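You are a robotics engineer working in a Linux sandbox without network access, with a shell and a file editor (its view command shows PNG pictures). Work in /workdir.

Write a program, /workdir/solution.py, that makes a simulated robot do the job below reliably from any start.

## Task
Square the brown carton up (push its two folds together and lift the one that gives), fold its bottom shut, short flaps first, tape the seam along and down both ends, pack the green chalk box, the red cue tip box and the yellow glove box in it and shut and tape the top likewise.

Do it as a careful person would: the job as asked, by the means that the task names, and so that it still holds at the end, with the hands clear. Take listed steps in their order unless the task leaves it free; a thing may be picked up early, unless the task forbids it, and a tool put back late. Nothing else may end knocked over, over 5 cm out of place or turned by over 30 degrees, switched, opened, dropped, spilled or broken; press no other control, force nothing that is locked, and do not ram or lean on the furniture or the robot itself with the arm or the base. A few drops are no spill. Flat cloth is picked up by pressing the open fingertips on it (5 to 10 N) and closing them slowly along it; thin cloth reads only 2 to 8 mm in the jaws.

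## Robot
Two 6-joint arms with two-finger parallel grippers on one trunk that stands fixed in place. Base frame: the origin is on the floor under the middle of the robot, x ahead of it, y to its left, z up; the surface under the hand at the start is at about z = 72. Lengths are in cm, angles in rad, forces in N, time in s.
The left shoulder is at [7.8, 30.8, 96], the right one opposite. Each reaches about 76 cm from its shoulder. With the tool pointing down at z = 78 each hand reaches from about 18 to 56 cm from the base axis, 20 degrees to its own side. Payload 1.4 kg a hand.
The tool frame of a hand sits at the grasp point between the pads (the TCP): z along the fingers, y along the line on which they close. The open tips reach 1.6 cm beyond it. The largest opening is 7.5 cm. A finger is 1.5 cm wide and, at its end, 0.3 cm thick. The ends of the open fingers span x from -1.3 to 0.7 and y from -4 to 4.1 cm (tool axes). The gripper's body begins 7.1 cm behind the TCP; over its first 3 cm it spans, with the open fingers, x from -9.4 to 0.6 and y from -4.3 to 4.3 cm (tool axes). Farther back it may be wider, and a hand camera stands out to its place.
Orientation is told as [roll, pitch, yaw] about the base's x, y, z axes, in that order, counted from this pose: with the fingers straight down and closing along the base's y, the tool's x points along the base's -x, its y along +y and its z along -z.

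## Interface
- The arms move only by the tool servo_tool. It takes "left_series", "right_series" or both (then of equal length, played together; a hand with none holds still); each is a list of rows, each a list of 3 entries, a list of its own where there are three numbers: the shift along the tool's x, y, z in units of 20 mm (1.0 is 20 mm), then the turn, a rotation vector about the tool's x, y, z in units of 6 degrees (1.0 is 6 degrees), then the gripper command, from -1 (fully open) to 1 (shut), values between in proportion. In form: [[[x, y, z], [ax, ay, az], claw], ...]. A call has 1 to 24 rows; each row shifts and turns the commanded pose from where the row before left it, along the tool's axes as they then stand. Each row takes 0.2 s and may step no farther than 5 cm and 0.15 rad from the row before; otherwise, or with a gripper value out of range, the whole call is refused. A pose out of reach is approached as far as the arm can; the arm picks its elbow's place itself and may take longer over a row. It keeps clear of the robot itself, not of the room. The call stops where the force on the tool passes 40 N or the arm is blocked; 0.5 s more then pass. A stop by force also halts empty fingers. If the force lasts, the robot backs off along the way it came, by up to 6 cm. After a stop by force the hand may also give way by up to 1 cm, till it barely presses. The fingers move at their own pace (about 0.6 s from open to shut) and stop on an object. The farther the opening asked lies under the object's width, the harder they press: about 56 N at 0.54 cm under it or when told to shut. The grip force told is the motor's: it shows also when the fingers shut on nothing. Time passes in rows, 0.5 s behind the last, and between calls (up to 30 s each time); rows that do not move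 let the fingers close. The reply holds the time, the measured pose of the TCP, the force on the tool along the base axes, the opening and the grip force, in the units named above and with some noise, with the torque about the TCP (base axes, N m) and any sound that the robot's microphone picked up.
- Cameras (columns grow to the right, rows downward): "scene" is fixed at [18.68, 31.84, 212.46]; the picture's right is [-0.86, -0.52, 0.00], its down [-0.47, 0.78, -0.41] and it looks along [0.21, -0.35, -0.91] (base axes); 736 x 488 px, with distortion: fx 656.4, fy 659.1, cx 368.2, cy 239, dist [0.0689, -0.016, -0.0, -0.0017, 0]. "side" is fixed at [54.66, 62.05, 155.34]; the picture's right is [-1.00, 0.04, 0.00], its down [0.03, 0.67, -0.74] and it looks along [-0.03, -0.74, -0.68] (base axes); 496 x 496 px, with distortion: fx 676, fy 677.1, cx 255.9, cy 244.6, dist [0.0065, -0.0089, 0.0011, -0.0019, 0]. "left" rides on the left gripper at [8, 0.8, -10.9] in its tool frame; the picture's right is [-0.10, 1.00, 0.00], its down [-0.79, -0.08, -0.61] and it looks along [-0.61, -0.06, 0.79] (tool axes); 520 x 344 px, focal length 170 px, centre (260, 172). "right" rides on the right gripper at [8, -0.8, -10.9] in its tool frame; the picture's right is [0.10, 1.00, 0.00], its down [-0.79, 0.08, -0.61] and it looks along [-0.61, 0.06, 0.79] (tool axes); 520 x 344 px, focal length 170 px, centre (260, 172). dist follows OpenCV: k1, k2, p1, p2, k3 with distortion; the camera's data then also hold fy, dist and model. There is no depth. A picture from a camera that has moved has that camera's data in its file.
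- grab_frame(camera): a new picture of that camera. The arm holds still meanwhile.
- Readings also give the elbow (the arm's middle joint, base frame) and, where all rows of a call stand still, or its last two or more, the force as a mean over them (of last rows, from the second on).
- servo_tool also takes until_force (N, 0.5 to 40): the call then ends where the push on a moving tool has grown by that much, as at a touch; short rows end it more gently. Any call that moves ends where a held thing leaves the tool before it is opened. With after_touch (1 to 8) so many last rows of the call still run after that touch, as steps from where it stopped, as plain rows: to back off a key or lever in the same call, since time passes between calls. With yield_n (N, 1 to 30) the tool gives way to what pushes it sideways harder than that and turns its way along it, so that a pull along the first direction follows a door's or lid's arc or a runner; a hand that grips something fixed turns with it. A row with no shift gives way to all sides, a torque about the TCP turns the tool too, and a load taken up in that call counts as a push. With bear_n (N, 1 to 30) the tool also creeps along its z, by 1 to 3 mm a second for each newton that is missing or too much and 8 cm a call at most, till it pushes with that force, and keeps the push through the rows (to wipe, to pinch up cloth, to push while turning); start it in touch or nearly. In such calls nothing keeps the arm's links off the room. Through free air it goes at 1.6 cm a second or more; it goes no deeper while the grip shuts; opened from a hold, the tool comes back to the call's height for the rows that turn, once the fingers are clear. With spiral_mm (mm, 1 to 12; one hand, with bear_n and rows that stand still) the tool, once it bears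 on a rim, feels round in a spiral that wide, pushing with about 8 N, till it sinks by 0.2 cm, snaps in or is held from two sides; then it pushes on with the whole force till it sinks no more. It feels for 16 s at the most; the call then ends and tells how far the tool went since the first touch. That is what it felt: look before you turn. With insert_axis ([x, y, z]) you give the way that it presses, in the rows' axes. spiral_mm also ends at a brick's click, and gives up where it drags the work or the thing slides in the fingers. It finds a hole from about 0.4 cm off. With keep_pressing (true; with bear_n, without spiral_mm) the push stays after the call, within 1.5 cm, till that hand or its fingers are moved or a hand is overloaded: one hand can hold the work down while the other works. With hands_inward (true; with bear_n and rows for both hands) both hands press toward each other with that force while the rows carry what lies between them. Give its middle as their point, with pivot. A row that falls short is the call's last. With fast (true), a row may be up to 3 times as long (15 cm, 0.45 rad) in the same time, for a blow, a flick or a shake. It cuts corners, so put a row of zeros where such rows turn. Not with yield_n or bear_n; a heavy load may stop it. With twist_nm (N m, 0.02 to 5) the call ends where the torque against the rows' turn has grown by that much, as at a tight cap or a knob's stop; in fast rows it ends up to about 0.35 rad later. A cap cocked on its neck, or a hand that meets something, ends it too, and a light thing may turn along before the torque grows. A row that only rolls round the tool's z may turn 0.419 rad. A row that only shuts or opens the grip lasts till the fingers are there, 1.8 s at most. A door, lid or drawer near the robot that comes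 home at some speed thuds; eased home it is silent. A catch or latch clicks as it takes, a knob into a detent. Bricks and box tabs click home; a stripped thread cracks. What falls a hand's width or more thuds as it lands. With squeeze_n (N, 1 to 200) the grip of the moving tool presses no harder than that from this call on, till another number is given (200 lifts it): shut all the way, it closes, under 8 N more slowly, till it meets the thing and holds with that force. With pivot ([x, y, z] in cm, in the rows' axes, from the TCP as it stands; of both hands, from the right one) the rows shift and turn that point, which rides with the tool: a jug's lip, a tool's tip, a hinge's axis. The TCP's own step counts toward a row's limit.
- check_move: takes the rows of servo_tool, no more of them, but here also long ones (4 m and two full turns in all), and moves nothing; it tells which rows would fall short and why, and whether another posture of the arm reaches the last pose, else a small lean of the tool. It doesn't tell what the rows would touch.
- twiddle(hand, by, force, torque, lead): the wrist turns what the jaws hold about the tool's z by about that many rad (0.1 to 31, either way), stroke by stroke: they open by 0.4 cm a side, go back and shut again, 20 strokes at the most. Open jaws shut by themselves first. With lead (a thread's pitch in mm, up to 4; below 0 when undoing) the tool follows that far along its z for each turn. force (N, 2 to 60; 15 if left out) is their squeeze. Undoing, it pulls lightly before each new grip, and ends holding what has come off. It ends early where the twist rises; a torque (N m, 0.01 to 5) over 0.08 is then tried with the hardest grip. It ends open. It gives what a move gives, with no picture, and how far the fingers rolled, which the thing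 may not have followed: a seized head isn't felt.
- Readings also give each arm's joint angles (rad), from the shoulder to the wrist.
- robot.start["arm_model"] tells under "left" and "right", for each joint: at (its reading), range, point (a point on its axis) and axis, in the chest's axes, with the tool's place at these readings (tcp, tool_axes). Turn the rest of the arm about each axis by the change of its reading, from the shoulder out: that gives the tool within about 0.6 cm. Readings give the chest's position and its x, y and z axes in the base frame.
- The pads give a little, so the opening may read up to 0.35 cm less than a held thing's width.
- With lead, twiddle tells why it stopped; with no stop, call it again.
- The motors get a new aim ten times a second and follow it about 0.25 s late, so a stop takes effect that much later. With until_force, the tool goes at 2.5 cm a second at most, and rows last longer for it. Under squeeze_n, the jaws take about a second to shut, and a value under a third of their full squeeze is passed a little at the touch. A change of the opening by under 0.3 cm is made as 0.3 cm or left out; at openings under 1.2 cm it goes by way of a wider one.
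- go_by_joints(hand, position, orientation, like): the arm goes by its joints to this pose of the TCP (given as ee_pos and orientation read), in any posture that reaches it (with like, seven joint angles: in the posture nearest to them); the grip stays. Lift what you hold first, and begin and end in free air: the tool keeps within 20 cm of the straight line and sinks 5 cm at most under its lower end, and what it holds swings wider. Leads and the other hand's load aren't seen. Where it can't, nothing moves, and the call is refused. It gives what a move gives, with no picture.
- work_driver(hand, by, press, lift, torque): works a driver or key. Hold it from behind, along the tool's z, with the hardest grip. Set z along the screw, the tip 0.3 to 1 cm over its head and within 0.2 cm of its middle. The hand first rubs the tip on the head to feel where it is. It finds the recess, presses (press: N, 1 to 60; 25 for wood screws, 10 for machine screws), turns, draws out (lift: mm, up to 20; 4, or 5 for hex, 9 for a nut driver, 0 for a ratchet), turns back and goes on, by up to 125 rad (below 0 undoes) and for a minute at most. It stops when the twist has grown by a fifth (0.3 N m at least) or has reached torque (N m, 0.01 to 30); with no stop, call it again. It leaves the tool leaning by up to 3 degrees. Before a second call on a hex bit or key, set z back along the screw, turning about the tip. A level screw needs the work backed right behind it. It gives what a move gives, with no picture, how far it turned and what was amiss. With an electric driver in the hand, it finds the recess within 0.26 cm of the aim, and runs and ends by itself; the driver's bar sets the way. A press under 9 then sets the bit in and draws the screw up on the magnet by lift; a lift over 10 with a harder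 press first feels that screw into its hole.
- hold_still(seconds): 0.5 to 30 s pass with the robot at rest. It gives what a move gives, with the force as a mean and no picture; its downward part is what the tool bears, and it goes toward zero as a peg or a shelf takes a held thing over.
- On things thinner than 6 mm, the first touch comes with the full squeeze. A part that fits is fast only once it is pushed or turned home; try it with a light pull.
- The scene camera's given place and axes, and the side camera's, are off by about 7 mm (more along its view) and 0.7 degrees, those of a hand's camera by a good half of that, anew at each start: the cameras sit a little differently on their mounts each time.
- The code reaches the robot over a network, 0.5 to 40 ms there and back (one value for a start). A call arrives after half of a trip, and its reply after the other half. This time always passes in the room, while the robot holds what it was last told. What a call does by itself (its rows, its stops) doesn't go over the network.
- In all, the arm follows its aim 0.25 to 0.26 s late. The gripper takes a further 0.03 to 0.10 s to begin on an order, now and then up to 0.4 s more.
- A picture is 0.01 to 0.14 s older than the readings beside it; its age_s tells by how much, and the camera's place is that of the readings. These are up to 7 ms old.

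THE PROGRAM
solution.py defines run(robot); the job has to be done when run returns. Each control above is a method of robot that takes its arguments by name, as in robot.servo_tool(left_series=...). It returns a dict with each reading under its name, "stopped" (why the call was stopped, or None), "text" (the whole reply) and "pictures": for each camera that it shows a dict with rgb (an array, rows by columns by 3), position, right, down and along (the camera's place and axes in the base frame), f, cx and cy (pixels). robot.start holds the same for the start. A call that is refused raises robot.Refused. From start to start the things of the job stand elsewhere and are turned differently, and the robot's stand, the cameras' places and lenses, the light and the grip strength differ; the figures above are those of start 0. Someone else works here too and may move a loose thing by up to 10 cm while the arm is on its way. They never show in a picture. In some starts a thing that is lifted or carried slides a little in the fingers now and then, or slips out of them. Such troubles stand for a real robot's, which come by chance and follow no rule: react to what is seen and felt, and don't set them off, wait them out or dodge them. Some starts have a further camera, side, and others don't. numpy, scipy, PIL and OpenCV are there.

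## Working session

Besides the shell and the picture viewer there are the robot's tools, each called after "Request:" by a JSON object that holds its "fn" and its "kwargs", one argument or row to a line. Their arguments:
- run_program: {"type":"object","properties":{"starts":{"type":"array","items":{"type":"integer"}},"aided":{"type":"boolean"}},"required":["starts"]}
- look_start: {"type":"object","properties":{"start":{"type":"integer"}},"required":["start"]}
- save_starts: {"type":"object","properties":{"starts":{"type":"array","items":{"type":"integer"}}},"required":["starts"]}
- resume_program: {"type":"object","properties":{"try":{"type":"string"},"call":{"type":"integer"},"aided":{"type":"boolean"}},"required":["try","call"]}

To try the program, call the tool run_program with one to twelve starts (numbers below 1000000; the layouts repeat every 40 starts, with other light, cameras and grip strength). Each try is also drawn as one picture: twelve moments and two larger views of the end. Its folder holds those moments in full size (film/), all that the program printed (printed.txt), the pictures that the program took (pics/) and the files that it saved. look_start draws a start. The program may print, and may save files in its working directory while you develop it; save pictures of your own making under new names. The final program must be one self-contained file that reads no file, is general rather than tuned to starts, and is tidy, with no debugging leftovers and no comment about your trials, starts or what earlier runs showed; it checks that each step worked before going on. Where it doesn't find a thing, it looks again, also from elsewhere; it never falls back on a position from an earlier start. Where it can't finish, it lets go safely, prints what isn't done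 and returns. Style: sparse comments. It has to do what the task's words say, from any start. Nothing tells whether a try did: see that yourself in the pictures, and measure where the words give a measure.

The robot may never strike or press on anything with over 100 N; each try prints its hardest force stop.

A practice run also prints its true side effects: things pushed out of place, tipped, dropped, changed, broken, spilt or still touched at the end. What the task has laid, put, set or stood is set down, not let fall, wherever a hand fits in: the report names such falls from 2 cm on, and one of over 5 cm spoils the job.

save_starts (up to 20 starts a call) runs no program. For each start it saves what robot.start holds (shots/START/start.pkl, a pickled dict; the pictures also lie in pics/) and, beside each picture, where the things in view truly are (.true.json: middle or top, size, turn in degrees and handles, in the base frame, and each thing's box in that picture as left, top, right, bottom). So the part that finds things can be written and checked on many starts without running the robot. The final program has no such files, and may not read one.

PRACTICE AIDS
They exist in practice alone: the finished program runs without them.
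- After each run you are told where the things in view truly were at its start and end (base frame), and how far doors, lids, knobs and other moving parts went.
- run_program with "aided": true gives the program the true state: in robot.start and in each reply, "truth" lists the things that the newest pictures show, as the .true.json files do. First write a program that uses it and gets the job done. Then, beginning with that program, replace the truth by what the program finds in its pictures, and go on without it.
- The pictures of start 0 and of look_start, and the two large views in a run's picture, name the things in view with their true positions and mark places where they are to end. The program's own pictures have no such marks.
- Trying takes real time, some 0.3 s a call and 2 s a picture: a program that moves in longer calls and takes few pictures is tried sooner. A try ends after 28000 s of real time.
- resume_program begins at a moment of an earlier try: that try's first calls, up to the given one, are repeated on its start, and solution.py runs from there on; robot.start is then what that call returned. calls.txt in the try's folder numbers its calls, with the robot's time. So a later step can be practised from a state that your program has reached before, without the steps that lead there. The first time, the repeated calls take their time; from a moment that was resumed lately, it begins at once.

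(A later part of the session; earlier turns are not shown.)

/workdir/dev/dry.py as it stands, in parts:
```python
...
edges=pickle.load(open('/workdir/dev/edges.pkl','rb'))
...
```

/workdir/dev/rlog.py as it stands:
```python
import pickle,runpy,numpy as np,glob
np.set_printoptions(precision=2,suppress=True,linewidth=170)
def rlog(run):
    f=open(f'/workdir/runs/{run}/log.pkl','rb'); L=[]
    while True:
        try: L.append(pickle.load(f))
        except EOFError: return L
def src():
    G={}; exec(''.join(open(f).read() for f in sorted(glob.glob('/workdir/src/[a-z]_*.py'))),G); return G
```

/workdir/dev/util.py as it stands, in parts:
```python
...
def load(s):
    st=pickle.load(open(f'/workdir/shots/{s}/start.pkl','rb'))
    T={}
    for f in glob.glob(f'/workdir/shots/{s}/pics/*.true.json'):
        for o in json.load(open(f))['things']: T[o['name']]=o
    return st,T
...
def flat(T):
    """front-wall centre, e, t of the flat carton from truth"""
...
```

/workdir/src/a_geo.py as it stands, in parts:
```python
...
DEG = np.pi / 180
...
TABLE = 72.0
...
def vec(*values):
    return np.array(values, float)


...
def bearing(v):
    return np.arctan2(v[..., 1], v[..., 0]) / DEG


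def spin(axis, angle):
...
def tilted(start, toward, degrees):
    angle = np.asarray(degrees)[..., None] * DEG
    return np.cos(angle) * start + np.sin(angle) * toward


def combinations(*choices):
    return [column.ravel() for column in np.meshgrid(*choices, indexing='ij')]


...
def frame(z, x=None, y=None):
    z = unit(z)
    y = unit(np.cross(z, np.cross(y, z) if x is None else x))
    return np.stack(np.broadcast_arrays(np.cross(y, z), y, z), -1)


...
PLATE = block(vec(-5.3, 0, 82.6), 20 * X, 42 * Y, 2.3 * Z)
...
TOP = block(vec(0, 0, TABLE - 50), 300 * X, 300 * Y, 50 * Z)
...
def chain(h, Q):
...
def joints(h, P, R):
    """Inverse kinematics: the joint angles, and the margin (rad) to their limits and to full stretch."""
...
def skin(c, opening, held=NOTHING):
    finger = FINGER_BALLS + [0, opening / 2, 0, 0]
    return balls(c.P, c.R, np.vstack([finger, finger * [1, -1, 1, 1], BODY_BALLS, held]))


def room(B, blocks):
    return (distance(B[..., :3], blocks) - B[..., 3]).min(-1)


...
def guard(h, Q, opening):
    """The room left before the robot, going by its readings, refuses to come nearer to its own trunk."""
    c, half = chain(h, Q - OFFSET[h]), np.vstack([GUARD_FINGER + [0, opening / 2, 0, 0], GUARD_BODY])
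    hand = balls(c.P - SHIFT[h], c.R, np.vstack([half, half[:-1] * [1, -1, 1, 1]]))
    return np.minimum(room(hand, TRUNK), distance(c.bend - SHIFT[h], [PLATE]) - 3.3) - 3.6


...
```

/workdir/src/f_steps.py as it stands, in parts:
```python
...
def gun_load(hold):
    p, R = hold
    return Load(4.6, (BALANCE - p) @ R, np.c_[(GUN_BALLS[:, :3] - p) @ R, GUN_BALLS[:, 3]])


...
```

```bash
cd /workdir && cat > /tmp/a.py <<'E'
import sys; sys.argv=sys.argv[:1]
from dry import *
import an
xs,ys=np.arange(16,46,2),np.arange(-20,-62,-3)
def room_take(x,y,yaw,hold,bl=[TOP]):
    A=spin(2,yaw*DEG); R=A@hold[1]; P=np.c_[x,y,0*x+TABLE]+A@hold[0]; out=9
    for p,o,held in ((P+7*Z,4.5,0),(P,4.5,0),(P+9*Z,2,1)):
        Q,m=joints('right',p,np.broadcast_to(R,(len(p),3,3))); c=chain('right',Q); out=np.minimum(out,np.minimum(10*m,guard('right',Q,o)))
        if held: out=np.minimum(out,3*room(skin(c,2,gun_load(hold).balls),[PLATE]))
    return out
x,y=combinations(xs,ys)
for beta in (20,0):
    hold=vec(-9,-2.6,2.3),frame(tilted(-Z,X,beta),x=X); yaws=(-150,-130,-110,-90,-75,-60,-45)
    M=[room_take(x,y,yaw,hold).reshape(len(xs),-1) for yaw in yaws]
    print('beta',beta,'   '+' '.join('%-14d'%v for v in yaws))
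    for i in range(len(xs))[::-1]: print('x=%2d'%xs[i],'      ',' '.join(''.join('#' if v>1 else '+' if v>.3 else '.' for v in m[i]) for m in M))
E
dev/py /tmp/a.py; dev/py dev/lay.py 21 22 2 32 >/dev/null
```

```text
beta 20    -150           -130           -110           -90            -75            -60            -45           
x=44        .............. ......+####### ..############ ############## ###########... #######+...... ####+.........
x=42        .............. ....+######### .############# ############## ###########... ########...... #####.........
x=40        .............. ...+########## +############# ############## ###########... ########...... #####.........
x=38        .....++####++. ..############ ############## ############## ###########... ########...... #####+........
x=36        ...+########## .############# ############## ############## ##########+... ########...... ..............
x=34        .+############ ############## ############## #############+ ##########+... ++++++++...... ..............
x=32        +############# ############## ############## #############+ ##########+... .............. ..............
x=30        ++++++++###### ############## ############## #############. +++++++++++... .............. ..............
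x=28        .........##### .......####### ############## #############. .............. .............. ..............
x=26        .........##### ........###### ......######## ############+. .............. .............. ..............
x=24        .........##### ........###### ......######## .............. .............. .............. ..............
x=22        .........##### ........###### .......####### .............. .............. .............. ..............
x=20        .........##### .........##### .............+ .............. .............. .............. ..............
x=18        ..........#### ..........#### .............. .............. .............. .............. ..............
x=16        ..........#### .............# .............. .............. .............. .............. ..............
beta 0    -150           -130           -110           -90            -75            -60            -45           
x=44        +############. ############## ############## #############+ #########+.... ######+....... ###...........
x=42        ############## ############## ############## #############+ #########+.... ######+....... ###+..........
x=40        ############## ############## ############## #############. #########+.... ######+....... ###+..........
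x=38        ############## ############## ############## ############+. #########+.... ######+....... ###+..........
x=36        ############## ############## ############## ############+. #########+.... ######+....... ++++..........
x=34        ############## ############## ############## ############.. #########..... ######+....... ..............
x=32        ############## ############## ############## ###########+.. #########..... .............. ..............
x=30        ++++++++###### ############## ############## ###########+.. #########..... .............. ..............
x=28        .........##### .......####### ############## ###########... .............. .............. ..............
x=26        .........##### ........###### ......######## ###########... .............. .............. ..............
x=24        .........##### ........###### ......######## .............. .............. .............. ..............
x=22        .........##### ........###### .......+++++## .............. .............. .............. ..............
x=20        .........+#### .........+#### ............++ .............. .............. .............. ..............
x=18        ..........#### ..........++## .............. .............. .............. .............. ..............
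x=16        ..........#### .............# .............. .............. .............. .............. ..............
```

View /workdir/v/a.png

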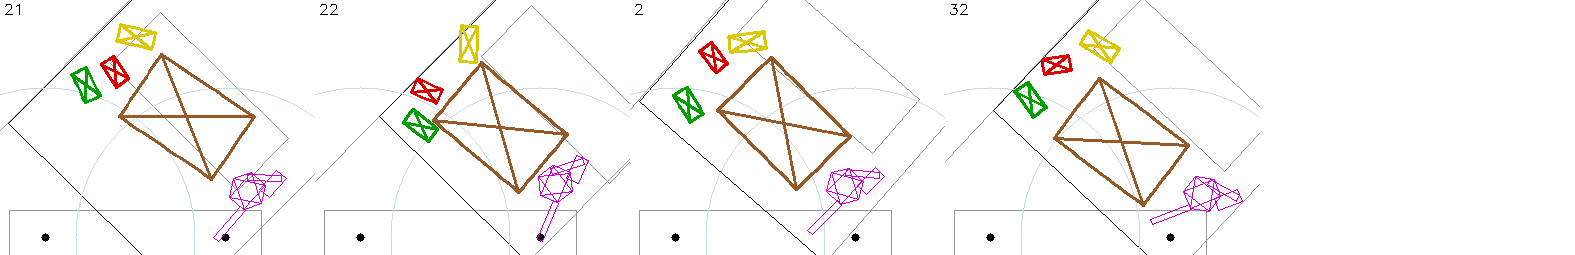

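```bash
cd /workdir && cat > /tmp/a.py <<'E'
import sys; sys.argv=sys.argv[:1]
from dry import *
np.set_printoptions(precision=1,suppress=True,linewidth=200)
for n in range(40):
    st,T=util.load(n); c,e,t=util.flat(T); corner,away=edges[n]; I=np.array([away,np.cross(away,Z)]); L=T.get('carton leaflet'); g=T['red tape gun']
    mid=c+7.5*e
    print(n,'dir%.0f'%bearing(away),'carton',I@(mid-corner),'gun',I@(vec(*g['centre'])-corner),*(('leaf',I@(vec(*L['centre'])-corner),'%.0f'%(L['yaw']+90-bearing(away))) if L else ()),end=' | ' if n%2==0 else '\n')
E
dev/py /tmp/a.py; sed -n 135,181p src/d_fit.py
```

```text
0 dir-47 carton [32.  37.4] gun [31.3 72.4] leaf [61.9 25.3] -3 | 1 dir-45 carton [23.1 43.1] gun [23.7 71.7] leaf [57.  49.9] -15
2 dir-41 carton [26.1 41.3] gun [20.  70.9] | 3 dir-46 carton [30.4 35.2] gun [30.4 67.3] leaf [57.7 37.5] -0
4 dir-45 carton [24.8 33.3] gun [31.2 70.9] leaf [57.4 34.5] -5 | 5 dir-46 carton [26.1 41.3] gun [34.  68.8] leaf [52.  32.4] -1
6 dir-44 carton [21.1 44.7] gun [27.4 73.5] leaf [58.8 39.8] 4 | 7 dir-40 carton [19.  40.4] gun [28.2 69.7]
8 dir-45 carton [23.  41.5] gun [24.4 67.9] leaf [56.6 48. ] -2 | 9 dir-44 carton [24.2 40.7] gun [36.3 72.6] leaf [55.9 35.4] -8
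10 dir-45 carton [25.5 42.3] gun [30.3 72.2] leaf [60.  34.3] -1 | 11 dir-44 carton [24.9 41.9] gun [20.2 71.9] leaf [58.8 42.5] -1
12 dir-44 carton [32.8 37.8] gun [21.5 68.3] leaf [56.5 33.9] 8 | 13 dir-48 carton [20.  36.6] gun [26.4 68.7] leaf [57.9 44.4] 2
14 dir-44 carton [23.1 40.9] gun [17.2 72.2] leaf [48.9 50.4] -9 | 15 dir-47 carton [18.  42.9] gun [31.2 64.6] leaf [59.2 39.7] 4
16 dir-43 carton [19.4 43.8] gun [17.3 73.3] | 17 dir-45 carton [22.1 39.7] gun [29.6 63.9] leaf [57.9 44.7] 2
18 dir-42 carton [16.9 43.3] gun [28.4 69.1] | 19 dir-45 carton [27.  39.2] gun [28.6 72.8] leaf [53.7 38.4] 9
20 dir-45 carton [27.9 36.6] gun [20.7 70.3] leaf [55.2 29.3] -7 | 21 dir-45 carton [43.4 40.8] gun [36.4 73.6]
22 dir-45 carton [25.7 31.2] gun [22.  59.6] | 23 dir-44 carton [19.9 41.2] gun [29.1 71.3] leaf [53.1 35.2] -1
24 dir-43 carton [25.  35.8] gun [21.9 68. ] leaf [59.5 42.8] -2 | 25 dir-44 carton [15.9 40.1] gun [29.6 73.1] leaf [55.2 36.9] -13
26 dir-45 carton [18.1 40.2] gun [30.4 70.3] leaf [57.  36.3] 3 | 27 dir-43 carton [22.6 38.9] gun [18.4 65. ] leaf [58.8 29.3] 3
28 dir-45 carton [15.1 41.4] gun [29.8 72.4] leaf [50.3 36.7] -6 | 29 dir-44 carton [19.4 40.8] gun [24.9 67.7] leaf [53.8 39.4] -4
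30 dir-46 carton [22.1 37.7] gun [23.  72.3] leaf [50.9 40.2] 0 | 31 dir-44 carton [17.4 42.7] gun [21.9 68.7] leaf [56.4 36.4] -9
32 dir-43 carton [21.8 38.2] gun [23.8 68.8] | 33 dir-44 carton [21.6 40.7] gun [24.2 66.8] leaf [56.5 51.1] -13
34 dir-43 carton [19.2 44.6] gun [29.9 67.9] leaf [55.2 33.7] -3 | 35 dir-47 carton [27.5 39.2] gun [24.3 69.2] leaf [61.4 38. ] 2
36 dir-40 carton [14.7 37.9] gun [21.3 67.6] leaf [53.4 48.5] -12 | 37 dir-44 carton [24.4 38.6] gun [21.5 68.4] leaf [57.1 32.7] 5
38 dir-125 carton [53.6 39.2] gun [78.7 33.9] | 39 dir-44 carton [20.1 37.6] gun [20.5 74. ] leaf [51.4 45.2] 4

def faces(middle, size):
    corners = SIGNS[:, 1:] * size / 2 + middle
    return corners[[[1, 3, 7, 5], [0, 1, 3, 2], [4, 5, 7, 6], [0, 1, 5, 4], [2, 3, 7, 6]]]


def disc(middle, radius):
    """A level disc as four-cornered pieces."""
    rim = middle + radius * heading(np.arange(18) * 20)
    return rim[[[i, i + 1, 16 - i, 17 - i] for i in range(8)]]


BOXES = {'green': vec(10.5, 5.4, 2.8), 'red': vec(9, 5, 3), 'yellow': vec(12, 5.6, 3.4)}


def table_corner(sights):
    """The table's near left corner, and the direction that leads away from its front edge."""
    votes = np.max([heat(sights, paint, 0) for paint in ('table', 'brown', 'green', 'yellow')], 0)
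    near = (norm(GRID[..., :2] - [42, 8], axis=-1) < 36) & (GRID[..., 0] > 16)
    cells, votes = GRID[near], votes[near]

    def loss(x):
        inside = (cells - [x[0], x[1], TABLE]) @ np.array([heading(x[2]), heading(x[2] - 90)]).T
        return -votes @ (1 + np.tanh(inside)).prod(1)

    x = min((minimize(loss, [45, y, -45], method='Powell') for y in (10, 25)), key=lambda found: found.fun).x
    return vec(x[0], x[1], TABLE), heading(x[2])


def leaflet(points):
    """The blocks of the tent-shaped leaflet, from the spots on its face."""
    points = points[(points[:, 2] > TABLE + 5) & (points[:, 2] < TABLE + 27) & (norm(points[:, :2], axis=1) < 110)]
    best = 0, None, None
    for angle in np.arange(-90, 0, .5):
        foot = points @ heading(angle) - .364 * (points[:, 2] - TABLE)
        counts, edges = np.histogram(foot, 400, (0, 100))
        counts = np.convolve(counts, np.ones(5), 'same')
        best = max(best, (counts.max(), angle, abs(foot - edges[counts.argmax()]) < .9), key=lambda b: b[0])
    if best[0] < 100:
        return []
    away, along, face = heading(best[1]), heading(best[1] + 90), points[best[2]]
    middle = (np.median(face @ away - .364 * (face[:, 2] - TABLE)) * away + TABLE * Z
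              + np.percentile(face @ along, [1.5, 98.5]).mean() * along)
    slope = 13.25 * Z + 4.82 * away
    back = 4 * unit(np.cross(slope, along)) * np.sign(np.cross(slope, along) @ away)
    return [block(middle + slope + back, 22 * along, slope, back), block(middle + 15 * away + 13.25 * Z, 22 * along, 5 * away, 13.25 * Z)]
```

```bash
cd /workdir && wc -l src/*.py
```

```text
   313 src/a_geo.py
   262 src/b_arm.py
   131 src/c_see.py
   181 src/d_fit.py
   149 src/e_things.py
   600 src/f_steps.py
   135 src/g_bench.py
   416 src/h_job.py
  2187 total
```

```bash
cd /workdir && cat src/h_job.py
```

```text
# ---------------------------------------------------------------- the job

def cheapest(poses, cost, check, tries=25, enough=.9):
    """The cheapest pose for which check gives room enough; each that fails makes those like it dearer."""
    scaled, dear, best = poses * np.resize([1, 1, .2], poses.shape[1]), cost.copy(), (-np.inf, None)
    for _ in range(tries):
        i = dear.argmin()
        if dear[i] > 1e5:
            break
        spare = check(poses[i])
        best = max(best, (5 * min(spare, enough) - cost[i] / 10, poses[i]), key=lambda entry: entry[0])
        if spare >= enough:
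            break
        dear += min(2 + 3 * (enough - spare), 10) * np.exp(-((scaled - scaled[i]) ** 2).sum(1) / 18)
        dear[i] = np.inf
    if best[1] is None:
        raise Trouble('there is no room on the table')
    return best[1]


def least(plans, enough=0):
    """The least room in a row of plans; those after one that has too little are not made."""
    spare = 3
    for plan in plans:
        spare = min(spare, plan().room)
        if spare < enough:
            break
    return spare


def unless(allowed):
    return np.where(allowed, 0, 1e6)


class Job:
    def __init__(self, robot):
        self.arms = Arms(robot)
        self.bench = Bench(self.arms)
        self.work = self.home = None

    # ------------------------------------------------------------ doing a step

    def get_ready(self, plan, thing):
        arms, bench, hands = self.arms, self.bench, list(plan.ready)
        hulls = {h: hull(chain(h, joints(h, way.p, way.R)[0]), arms.load[h].balls) for h, way in plan.ready.items()}
        hands.sort(key=lambda h: -apart(hulls[h], arms.hull(OTHER[h])))
        first, sweep = hands[0], np.vstack([plan.sweep, hulls[hands[0]]])
        if apart(sweep, arms.hull(OTHER[first])) < 3:
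            bench.watch(OTHER[first], thing, sweep)
        for h in hands:
            arms.travel(h, plan.ready[h], bench.blocks())

    def perform(self, thing, planner):
        """Plan a step, go to its start, make sure that the thing still lies there, and act."""
        off = np.inf
        for _ in range(4):
            plan = planner()
            if plan.room < -1.2:
                raise Trouble('the arms have no room for it')
            self.get_ready(plan, thing)
            if off > 2:
                off = self.bench.glance(thing)
                if off is None:
                    before = thing.but([])
                    self.bench.look(thing)
                    off = max(before.gap(thing.x), 1)
                if off > .6:
                    continue
            return plan.act(self.arms)
        raise Trouble(f'the {thing.name} does not stay in place')

    def step(self, thing, planner, doubt=1.5):
        """Do a step on a thing and look at what has come of it."""
        expected = self.perform(thing, planner)
        if expected is not None:
            thing.x = expected.x
        self.bench.look(thing, doubt)

    def until(self, done, act, thing, tries=3):
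        """Act till it is done; after trouble, let go and look again."""
        why = 'it does not get there'
        for _ in range(tries):
            if done():
                return
            try:
                act()
            except Trouble as trouble:
                why = str(trouble)
                print('Trouble:', why)
                self.arms.let_go()
                self.bench.look(thing(), 3)
        if not done():
            raise Trouble(why)

    def carton_until(self, done, planner, tries=3, doubt=1.5):
        bench = self.bench
        self.until(lambda: done(bench.carton), lambda: self.step(
            bench.carton, lambda: planner(bench.carton, bench.blocks(bench.carton)), doubt), lambda: bench.carton, tries)

    def replace_carton(self, carton):
        self.bench.loose[self.bench.loose.index(self.bench.carton)] = self.bench.carton = carton

    # ------------------------------------------------------------ choosing places

    def grid(self, back, along, turns):
        """Poses given by their distances from the table's edges."""
        back, along, turns = combinations(back, along, turns)
        return np.c_[(self.bench.corner + np.c_[back, along] @ self.bench.inward)[:, :2], turns]

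    def loose_boxes(self):
        return [box for box in self.bench.boxes if not box.floor]

    def crowding(self, points):
        """The cost of the boxes that would have to give way to the points."""
        deep = np.array([np.maximum(1.2 - distance(points, box.blocks()).min(-1), 0) for box in self.loose_boxes()])
        return (12 * (deep > .4) + 3 * deep).sum(0)

    def blocking(self, zone):
        return [box for box in self.loose_boxes() if distance(zone, box.blocks()).min() < .8]

    def box_places(self, box, blocks):
        """Places to which a box can slide without meeting anything."""
        poses = self.grid(np.arange(4, 38, 2), np.arange(4, 56, 2), [box.x[2]])
        poses = poses[(box.gap(poses) > 1.5) & (box.gap(poses) < 36) & (self.bench.inside(box.outline(poses)).min((1, 2)) > 1)]
        swept = np.concatenate([box.outline(box.x + u * (poses - box.x)) for u in np.linspace(.1, 1, 10)], 1)
        return poses[distance(swept, blocks[1:]).min(1) > min(.4, distance(box.outline(), blocks[1:]).min() - .2)]

    def parking(self, box, zone, blocks):
        """A place for a box that is clear of the zone and within reach, or None."""
        def clear(points):
            return distance((points - (poses * [1, 1, 0] + TABLE * Z)[:, None]) @ box.axes, box.parts()).min(1)

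        poses = self.box_places(box, blocks)
        if len(poses):
            reach = np.min([norm(poses[:, :2] - BASE[h][:2], axis=1) for h in HANDS], 0)
            cost = (box.gap(poses) / 2 + np.maximum(reach - 48, 0) / 3 + np.maximum(32 - poses[:, 0], 0) + np.maximum(3 - clear(zone), 0)
                    + 4 * np.maximum(3 - clear(Standing(np.zeros(8)).outline(self.work)), 0) + unless((reach < 66) & (clear(zone) > 1.6)))
            if cost.min() < 1e5:
                goal = cheapest(poses, cost, lambda x: sliding(box, x, blocks).room, 6)
                return goal if sliding(box, goal, blocks).room > 0 else None

    def clearing(self, zone):
        """The slides that take the boxes out of the zone, or None."""
        for order in itertools.permutations(self.blocking(zone)):
            slides = []
            for i, box in enumerate(order):
                goal = self.parking(box, zone, self.bench.blocks(*order[:i + 1]) + [
                    grown(b, .6) for other, x in slides for b in other.but(x).blocks()])
                if goal is None:
                    break
                slides.append((box, goal))
            else:
                return slides

    def squaring_zone(self, x):
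        """Points that the flat carton passes on its way to x, and where the left fingers need room there."""
        carton = self.bench.carton
        fingers = vec([-13.5, 0, 1], [-15, -2, 1], [-15, 2, 1], [-17, -1, 1], [-13.5, -4, 1], [-13.5, 4, 1], [1, -15, 1])
        return np.concatenate([carton.outline(carton.x[:3] + u * (x - carton.x[:3])) for u in (.33, .66, 1)]
                              + [place(x * [1, 1, 0] + TABLE * Z, spin(2, x[..., 2] * DEG), fingers)], -2)

    def room_to_square(self, carton, blocks):
        return least([lambda: squaring(carton, blocks), lambda: overfolding(carton.but(30, 3), blocks),
                      lambda: standing_up(carton.but(88, 3), self.work, blocks, self.bench.safe)])

    def squaring_place(self):
        bench, carton, boxes = self.bench, self.bench.carton, self.loose_boxes()
        dx, dy, turned = combinations(np.arange(-14, 17, 2), np.arange(-16, 19, 2), np.arange(-18, 73, 6))
        poses = carton.x[:3] + np.c_[dx, dy, turned]
        at, e = poses * [1, 1, 0] + TABLE * Z, heading(poses[:, 2])
        feet = np.stack([at - 14 * e, at + 29 * e, at - 12 * np.cross(Z, e)], 1)
        poses = poses[(feet[:, 1, 0] > 18.5) & (bench.inside(feet).min((1, 2)) > 1) & (abs(poses[:, 2] + 118) < 26)]
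        zone, others = self.squaring_zone(poses), bench.blocks(carton, *boxes)[1:]
        behind = poses * [1, 1, 0] + (TABLE + 1) * Z + 32 * heading(poses[:, 2])
        gap, spare = carton.gap(poses), min(1, distance(carton.outline(), others).min() - .1)
        cost = (gap / 3 + 3 * (gap > 0) + self.crowding(zone) + np.maximum(abs(poses[:, 2] + 115) - 12, 0) / 3
                + np.maximum(bench.inside(poses * [1, 1, 0])[:, 0] - 20, 0) + np.maximum(5 - distance(behind, others), 0)
                + np.maximum(3 - distance(carton.outline(poses), others).min(1), 0) + unless(distance(zone, others).min(1) > spare))

        def check(x):
            zone = self.squaring_zone(x)
            blocks = bench.blocks(carton, *self.blocking(zone))
            spare = self.room_to_square(carton.but(x), blocks)
            if spare > 0 and carton.gap(x):
                spare = min(spare, dragging(carton, x, blocks).room)
            return min(spare, -1) if spare > 0 and self.clearing(zone) is None else spare

        return cheapest(poses, cost, check, 40)

    def room_to_close(self, carton, blocks, enough=0):
        """The least room in folding and taping the carton where it stands."""
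        plain = carton.but([0, 0, 0, 0, 0], 3)
        shorts, longs = plain.but([92, 92], 4), plain.but([92, 92, 50, 50], 4)
        return least([lambda: taping(longs, blocks), lambda: folding_shorts(plain, blocks),
                      lambda: folding_long(shorts, 2, blocks), lambda: folding_long(shorts.but(50, 6), 3, blocks)]
                     + [lambda: turning_over(longs, blocks)] * (not carton.upright), enough)

    def working_place(self):
        """Where the carton can be shut and taped either way up; the arms do it best on a line across the table."""
        bench, carton = self.bench, Standing(np.zeros(8))
        poses = self.grid(np.arange(10, 21, 1.5), np.arange(14, 46, 1.5), np.arange(125, 161, 5))
        far, left = poses[:, :2] @ heading(-45)[:2], poses[:, :2] @ heading(45)[:2]
        cost = (abs(left - np.interp(far, [24, 29, 34, 40], [26, 21, 18, 16])) / 2 + self.crowding(carton.outline(poses))
                + abs(poses[:, 2] - np.interp(far, [24, 34, 44], [152, 140, 135])) / 5
                + abs(bench.inside(poses * [1, 1, 0])[:, 0] - 13.5) / 2 + unless(bench.safe(carton.outline(poses)) > 1))

        def check(x):
            spare = self.room_to_close(Standing([*x, 0, 0, 0, 0, 0], True), bench.fixed)
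            return spare if spare < 0 else min(spare, self.room_to_close(carton.but(x), bench.fixed))

        return cheapest(poses, cost, check, 20, 1.2)

    def gun_place(self):
        """The nearest place from which the gun can be picked up and where it is out of the way."""
        bench, gun = self.bench, self.bench.gun
        dx, dy, turned = combinations(np.arange(-4, 23, 2), np.arange(-16, 13, 2), np.arange(-90, 11, 10))
        poses = gun.x + np.c_[dx, dy, turned]
        grasp = poses[:, 0] + (spin(2, poses[:, 2] * DEG) @ HOLD[0])[:, 0]
        poses = poses[(grasp > 18) & (grasp < 36)]
        blocks, working = bench.blocks(gun), Standing([*self.work, 0, 0, 0, 0, 0]).blocks()
        spare = min(1.5, distance(gun.outline(), blocks[1:]).min() - .1)
        swept = np.concatenate([gun.outline(gun.x + u * (poses - gun.x)) for u in (.33, .66, 1)], 1)
        cost = (gun.gap(poses) / 2 + unless(distance(swept, blocks[1:]).min(1) > spare) + unless(bench.safe(swept) > 0)
                + 2 * np.maximum(6 - distance(gun.outline(poses), working).min(1), 0))
        return cheapest(poses, cost, lambda x: taking(gun.but(x), blocks + working).room, 80, 1.3)

    # ------------------------------------------------------------ the steps

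    def slide(self, box, goal):
        goal = box.x + (goal - box.x) * min(1, 18 / norm(goal[:2] - box.x[:2]))
        self.step(box, lambda: sliding(box, goal, self.bench.blocks(box)), 2)

    def clear(self, zone):
        """Slide the boxes out of the zone, as far as there are places for them."""
        moving = [self.bench.carton]

        def act():
            moving[0], goal = self.clearing(zone)[0]
            self.slide(moving[0], goal)

        self.until(lambda: not self.clearing(zone), act, lambda: moving[0], 6)

    def square(self):
        bench, carton, heights = self.bench, self.bench.carton, itertools.cycle((0, .2, -.2, .1))

        def act():
            if self.room_to_square(carton, bench.blocks(carton)) < .3:
                goal = self.squaring_place()
                self.clear(self.squaring_zone(goal))
                if carton.gap(goal) > 2:
                    return self.step(carton, lambda: dragging(carton, goal, bench.blocks(carton)))
            higher = next(heights)
            self.step(carton, lambda: squaring(carton, bench.blocks(carton), higher))

        self.until(lambda: carton.x[3] > 14, act, lambda: carton, 16)
        self.carton_until(lambda carton: carton.x[3] > 76, overfolding)

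    def shift(self, goal, good):
        """Drag the standing carton toward the goal till it stands well."""
        bench = self.bench
        if not good(bench.carton):
            self.clear(bench.carton.outline(goal))
        self.carton_until(good, lambda carton, blocks: shifting(carton, goal, blocks, bench.safe), 5)

    def workable(self, carton, spare=.6):
        bench = self.bench
        if abs(carton.x[3]) > 6 or bench.safe(carton.outline()) < -1:
            return False
        return carton.gap(self.work) < 2 or self.room_to_close(carton, bench.blocks(carton), spare) > spare

    def stand_up(self):
        bench = self.bench
        self.clear(Standing(np.zeros(8)).outline(self.work))

        def act():
            carton = bench.carton
            self.replace_carton(self.perform(carton, lambda: standing_up(carton, self.work, bench.blocks(carton), bench.safe)))
            bench.carton.x[2] = self.work[2] + wrap(bench.carton.x[2] - self.work[2], 180)
            bench.look(bench.carton, 2)

        self.until(lambda: isinstance(bench.carton, Standing), act, lambda: bench.carton)
        self.shift(self.work, self.workable)

    def move_gun(self, goal, good):
        gun = self.bench.gun

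        def act():
            pose = goal()
            self.step(gun, lambda: better(way(gun, pose, self.bench.blocks(gun)) for way in (nudging, hauling)), 2)

        self.until(good, act, lambda: gun, 7)

    def fold(self):
        bench, carton = self.bench, self.bench.carton

        def act():
            k = 2 if carton.x[6] < 36 else 3
            if carton.x[6:].min() < 25:
                self.shift(self.work, lambda carton: self.workable(carton, .1))
            if carton.x[4:6].min() < 85:
                return self.step(carton, lambda: folding_shorts(carton, bench.blocks(carton)))
            self.step(carton, lambda: folding_long(carton, k, bench.blocks(carton)))

        self.until(lambda: carton.x[4:6].min() > 85 and carton.x[6:].min() > 36, act, lambda: carton, 8)

    def put_gun_down(self):
        arms, bench = self.arms, self.bench
        way = Way(bench.gun.at + bench.gun.axes @ HOLD[0], bench.gun.axes @ HOLD[1])
        arms.travel('right', way._replace(p=way.p + 9 * Z), bench.blocks())
        set_down(arms, 'right', way, 5)
        bench.loose.append(bench.gun)

    def tape(self):
        arms, bench, gun = self.arms, self.bench, self.bench.gun
        bench.look(gun)
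        self.move_gun(self.gun_place, lambda: taking(gun, bench.blocks(gun)).room > .4)
        self.until(lambda: arms.load['right'].weight, lambda: self.perform(gun, lambda: taking(gun, bench.blocks(gun))), lambda: gun)
        bench.loose.remove(gun)
        self.carton_until(lambda carton: carton.x[6:].min() > 78, taping, 2)
        self.put_gun_down()

    def turn_over(self):
        bench = self.bench

        def act():
            self.replace_carton(self.perform(bench.carton, lambda: turning_over(bench.carton, bench.blocks(bench.carton))))
            bench.look(bench.carton, 2)

        self.until(lambda: bench.carton.upright, act, lambda: bench.carton)

    def packing_places(self, box):
        """Where the carton and a box have to be for one hand to take the box and lower it in."""
        bench, carton = self.bench, self.bench.carton
        stands = np.vstack([carton.x[:3], self.grid((12, 15), np.arange(16, 60, 3), [carton.x[2]])])
        others = bench.blocks(carton, *self.loose_boxes())[1:]
        fine = (distance(carton.outline(stands), others).min(1) > 2) & (self.crowding(carton.outline(stands)) == 0)
        stands = np.vstack([stands[0], stands[1:][fine[1:]]])
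        spots = np.vstack([box.x, self.box_places(box, bench.blocks(carton, box))])
        i, j = combinations(range(len(stands)), range(len(spots)))
        paths = np.linspace(box.at + Z, spots * [1, 1, 0] + (TABLE + 1) * Z, 8, axis=1)
        clear = np.array([distance(paths, carton.but(x).blocks()[:4]) for x in stands])
        reach = 52 if SLOTS[box.paint][0] else 46
        far = np.min([np.maximum(norm(stands[i, :2] - BASE[h][:2], axis=1) - reach + 2, 0)
                      + np.maximum(norm(spots[j, :2] - BASE[h][:2], axis=1) - reach, 0) * np.where(j, 2, .4) for h in HANDS], 0)
        cost = (6 * (i > 0) + carton.gap(stands)[i] / 4 + 4 * (j > 0) + box.gap(spots)[j] / 6 + far
                + (j > 0) * (unless(clear.min(2).ravel() > 4.5) + np.maximum(9 - clear[..., -1].ravel(), 0)))
        blocks = bench.blocks(carton, box)
        found = cheapest(np.c_[stands[i], spots[j]], cost, lambda x: packing(carton.but(x[:3]), box.but(x[3:]), blocks).room, 40, .6)
        return found[:3], found[3:]

    def lower_in(self, box, h, back, ways, slot, turned):
        arms, bench, width = self.arms, self.bench, self.arms.width(h)
        bench.loose.remove(box)
        try:
            arms.travel(h, ways[0], bench.blocks())
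            arms.move(step=1.2, **{h: ways[1:-1]})
            arms.move(step=.7, **{h: ways[-1]})
        finally:
            bench.loose.append(box)
        arms.load[h] = EMPTY
        arms.grip(h, width + .9)
        arms.move(step=1.5, **{h: ways[-2::-1]})
        box.x, box.floor = vec(*slot[:2], turned), SLOTS[box.paint][1]

    def pack(self, box):
        bench = self.bench

        def planner():
            return packing(bench.carton, box, bench.blocks(bench.carton, box))

        def act():
            if planner().room > .3:
                return self.lower_in(box, *self.perform(box, planner))
            stand, spot = self.packing_places(box)
            self.shift(stand, lambda carton: carton.gap(stand) < 2.5)
            if box.gap(spot) > 1:
                self.slide(box, spot)

        bench.look(box)
        self.until(lambda: box.floor, act, lambda: box, 8)
        bench.loose.remove(box)

    def put_gun_back(self):
        gun = self.bench.gun
        self.bench.look(gun)
        self.move_gun(lambda: self.home.x, lambda: norm(gun.at - self.home.at) < 2.8 and abs(gun.x[2] - self.home.x[2]) < 15)

    def begin(self):
        self.bench.survey()
        self.home, self.work = self.bench.gun.but([]), self.working_place()

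    def rest(self):
        for h in HANDS:
            self.arms.travel(h, TOUR[h][-1], self.bench.blocks())

    def steps(self):
        return [('finding the things', self.begin), ('squaring the carton up', self.square), ('standing it up', self.stand_up),
                ('folding its bottom shut', self.fold), ('taping its bottom', self.tape), ('turning it over', self.turn_over),
                *((f'packing the {box.name}', lambda box=box: self.pack(box)) for box in self.bench.boxes),
                ('folding its top shut', self.fold), ('taping its top', self.tape),
                ('putting the tape gun back', self.put_gun_back), ('drawing the hands back', self.rest)]


def run(robot):
    job = Job(robot)
    steps = job.steps()
    for i, (name, step) in enumerate(steps):
        try:
            step()
        except Trouble as trouble:
            print(f'Stopped while {name}: {trouble}. Not done:', '; '.join(name for name, _ in steps[i:]))
            job.arms.let_go()
            return
    print('The carton is packed and taped.')
```

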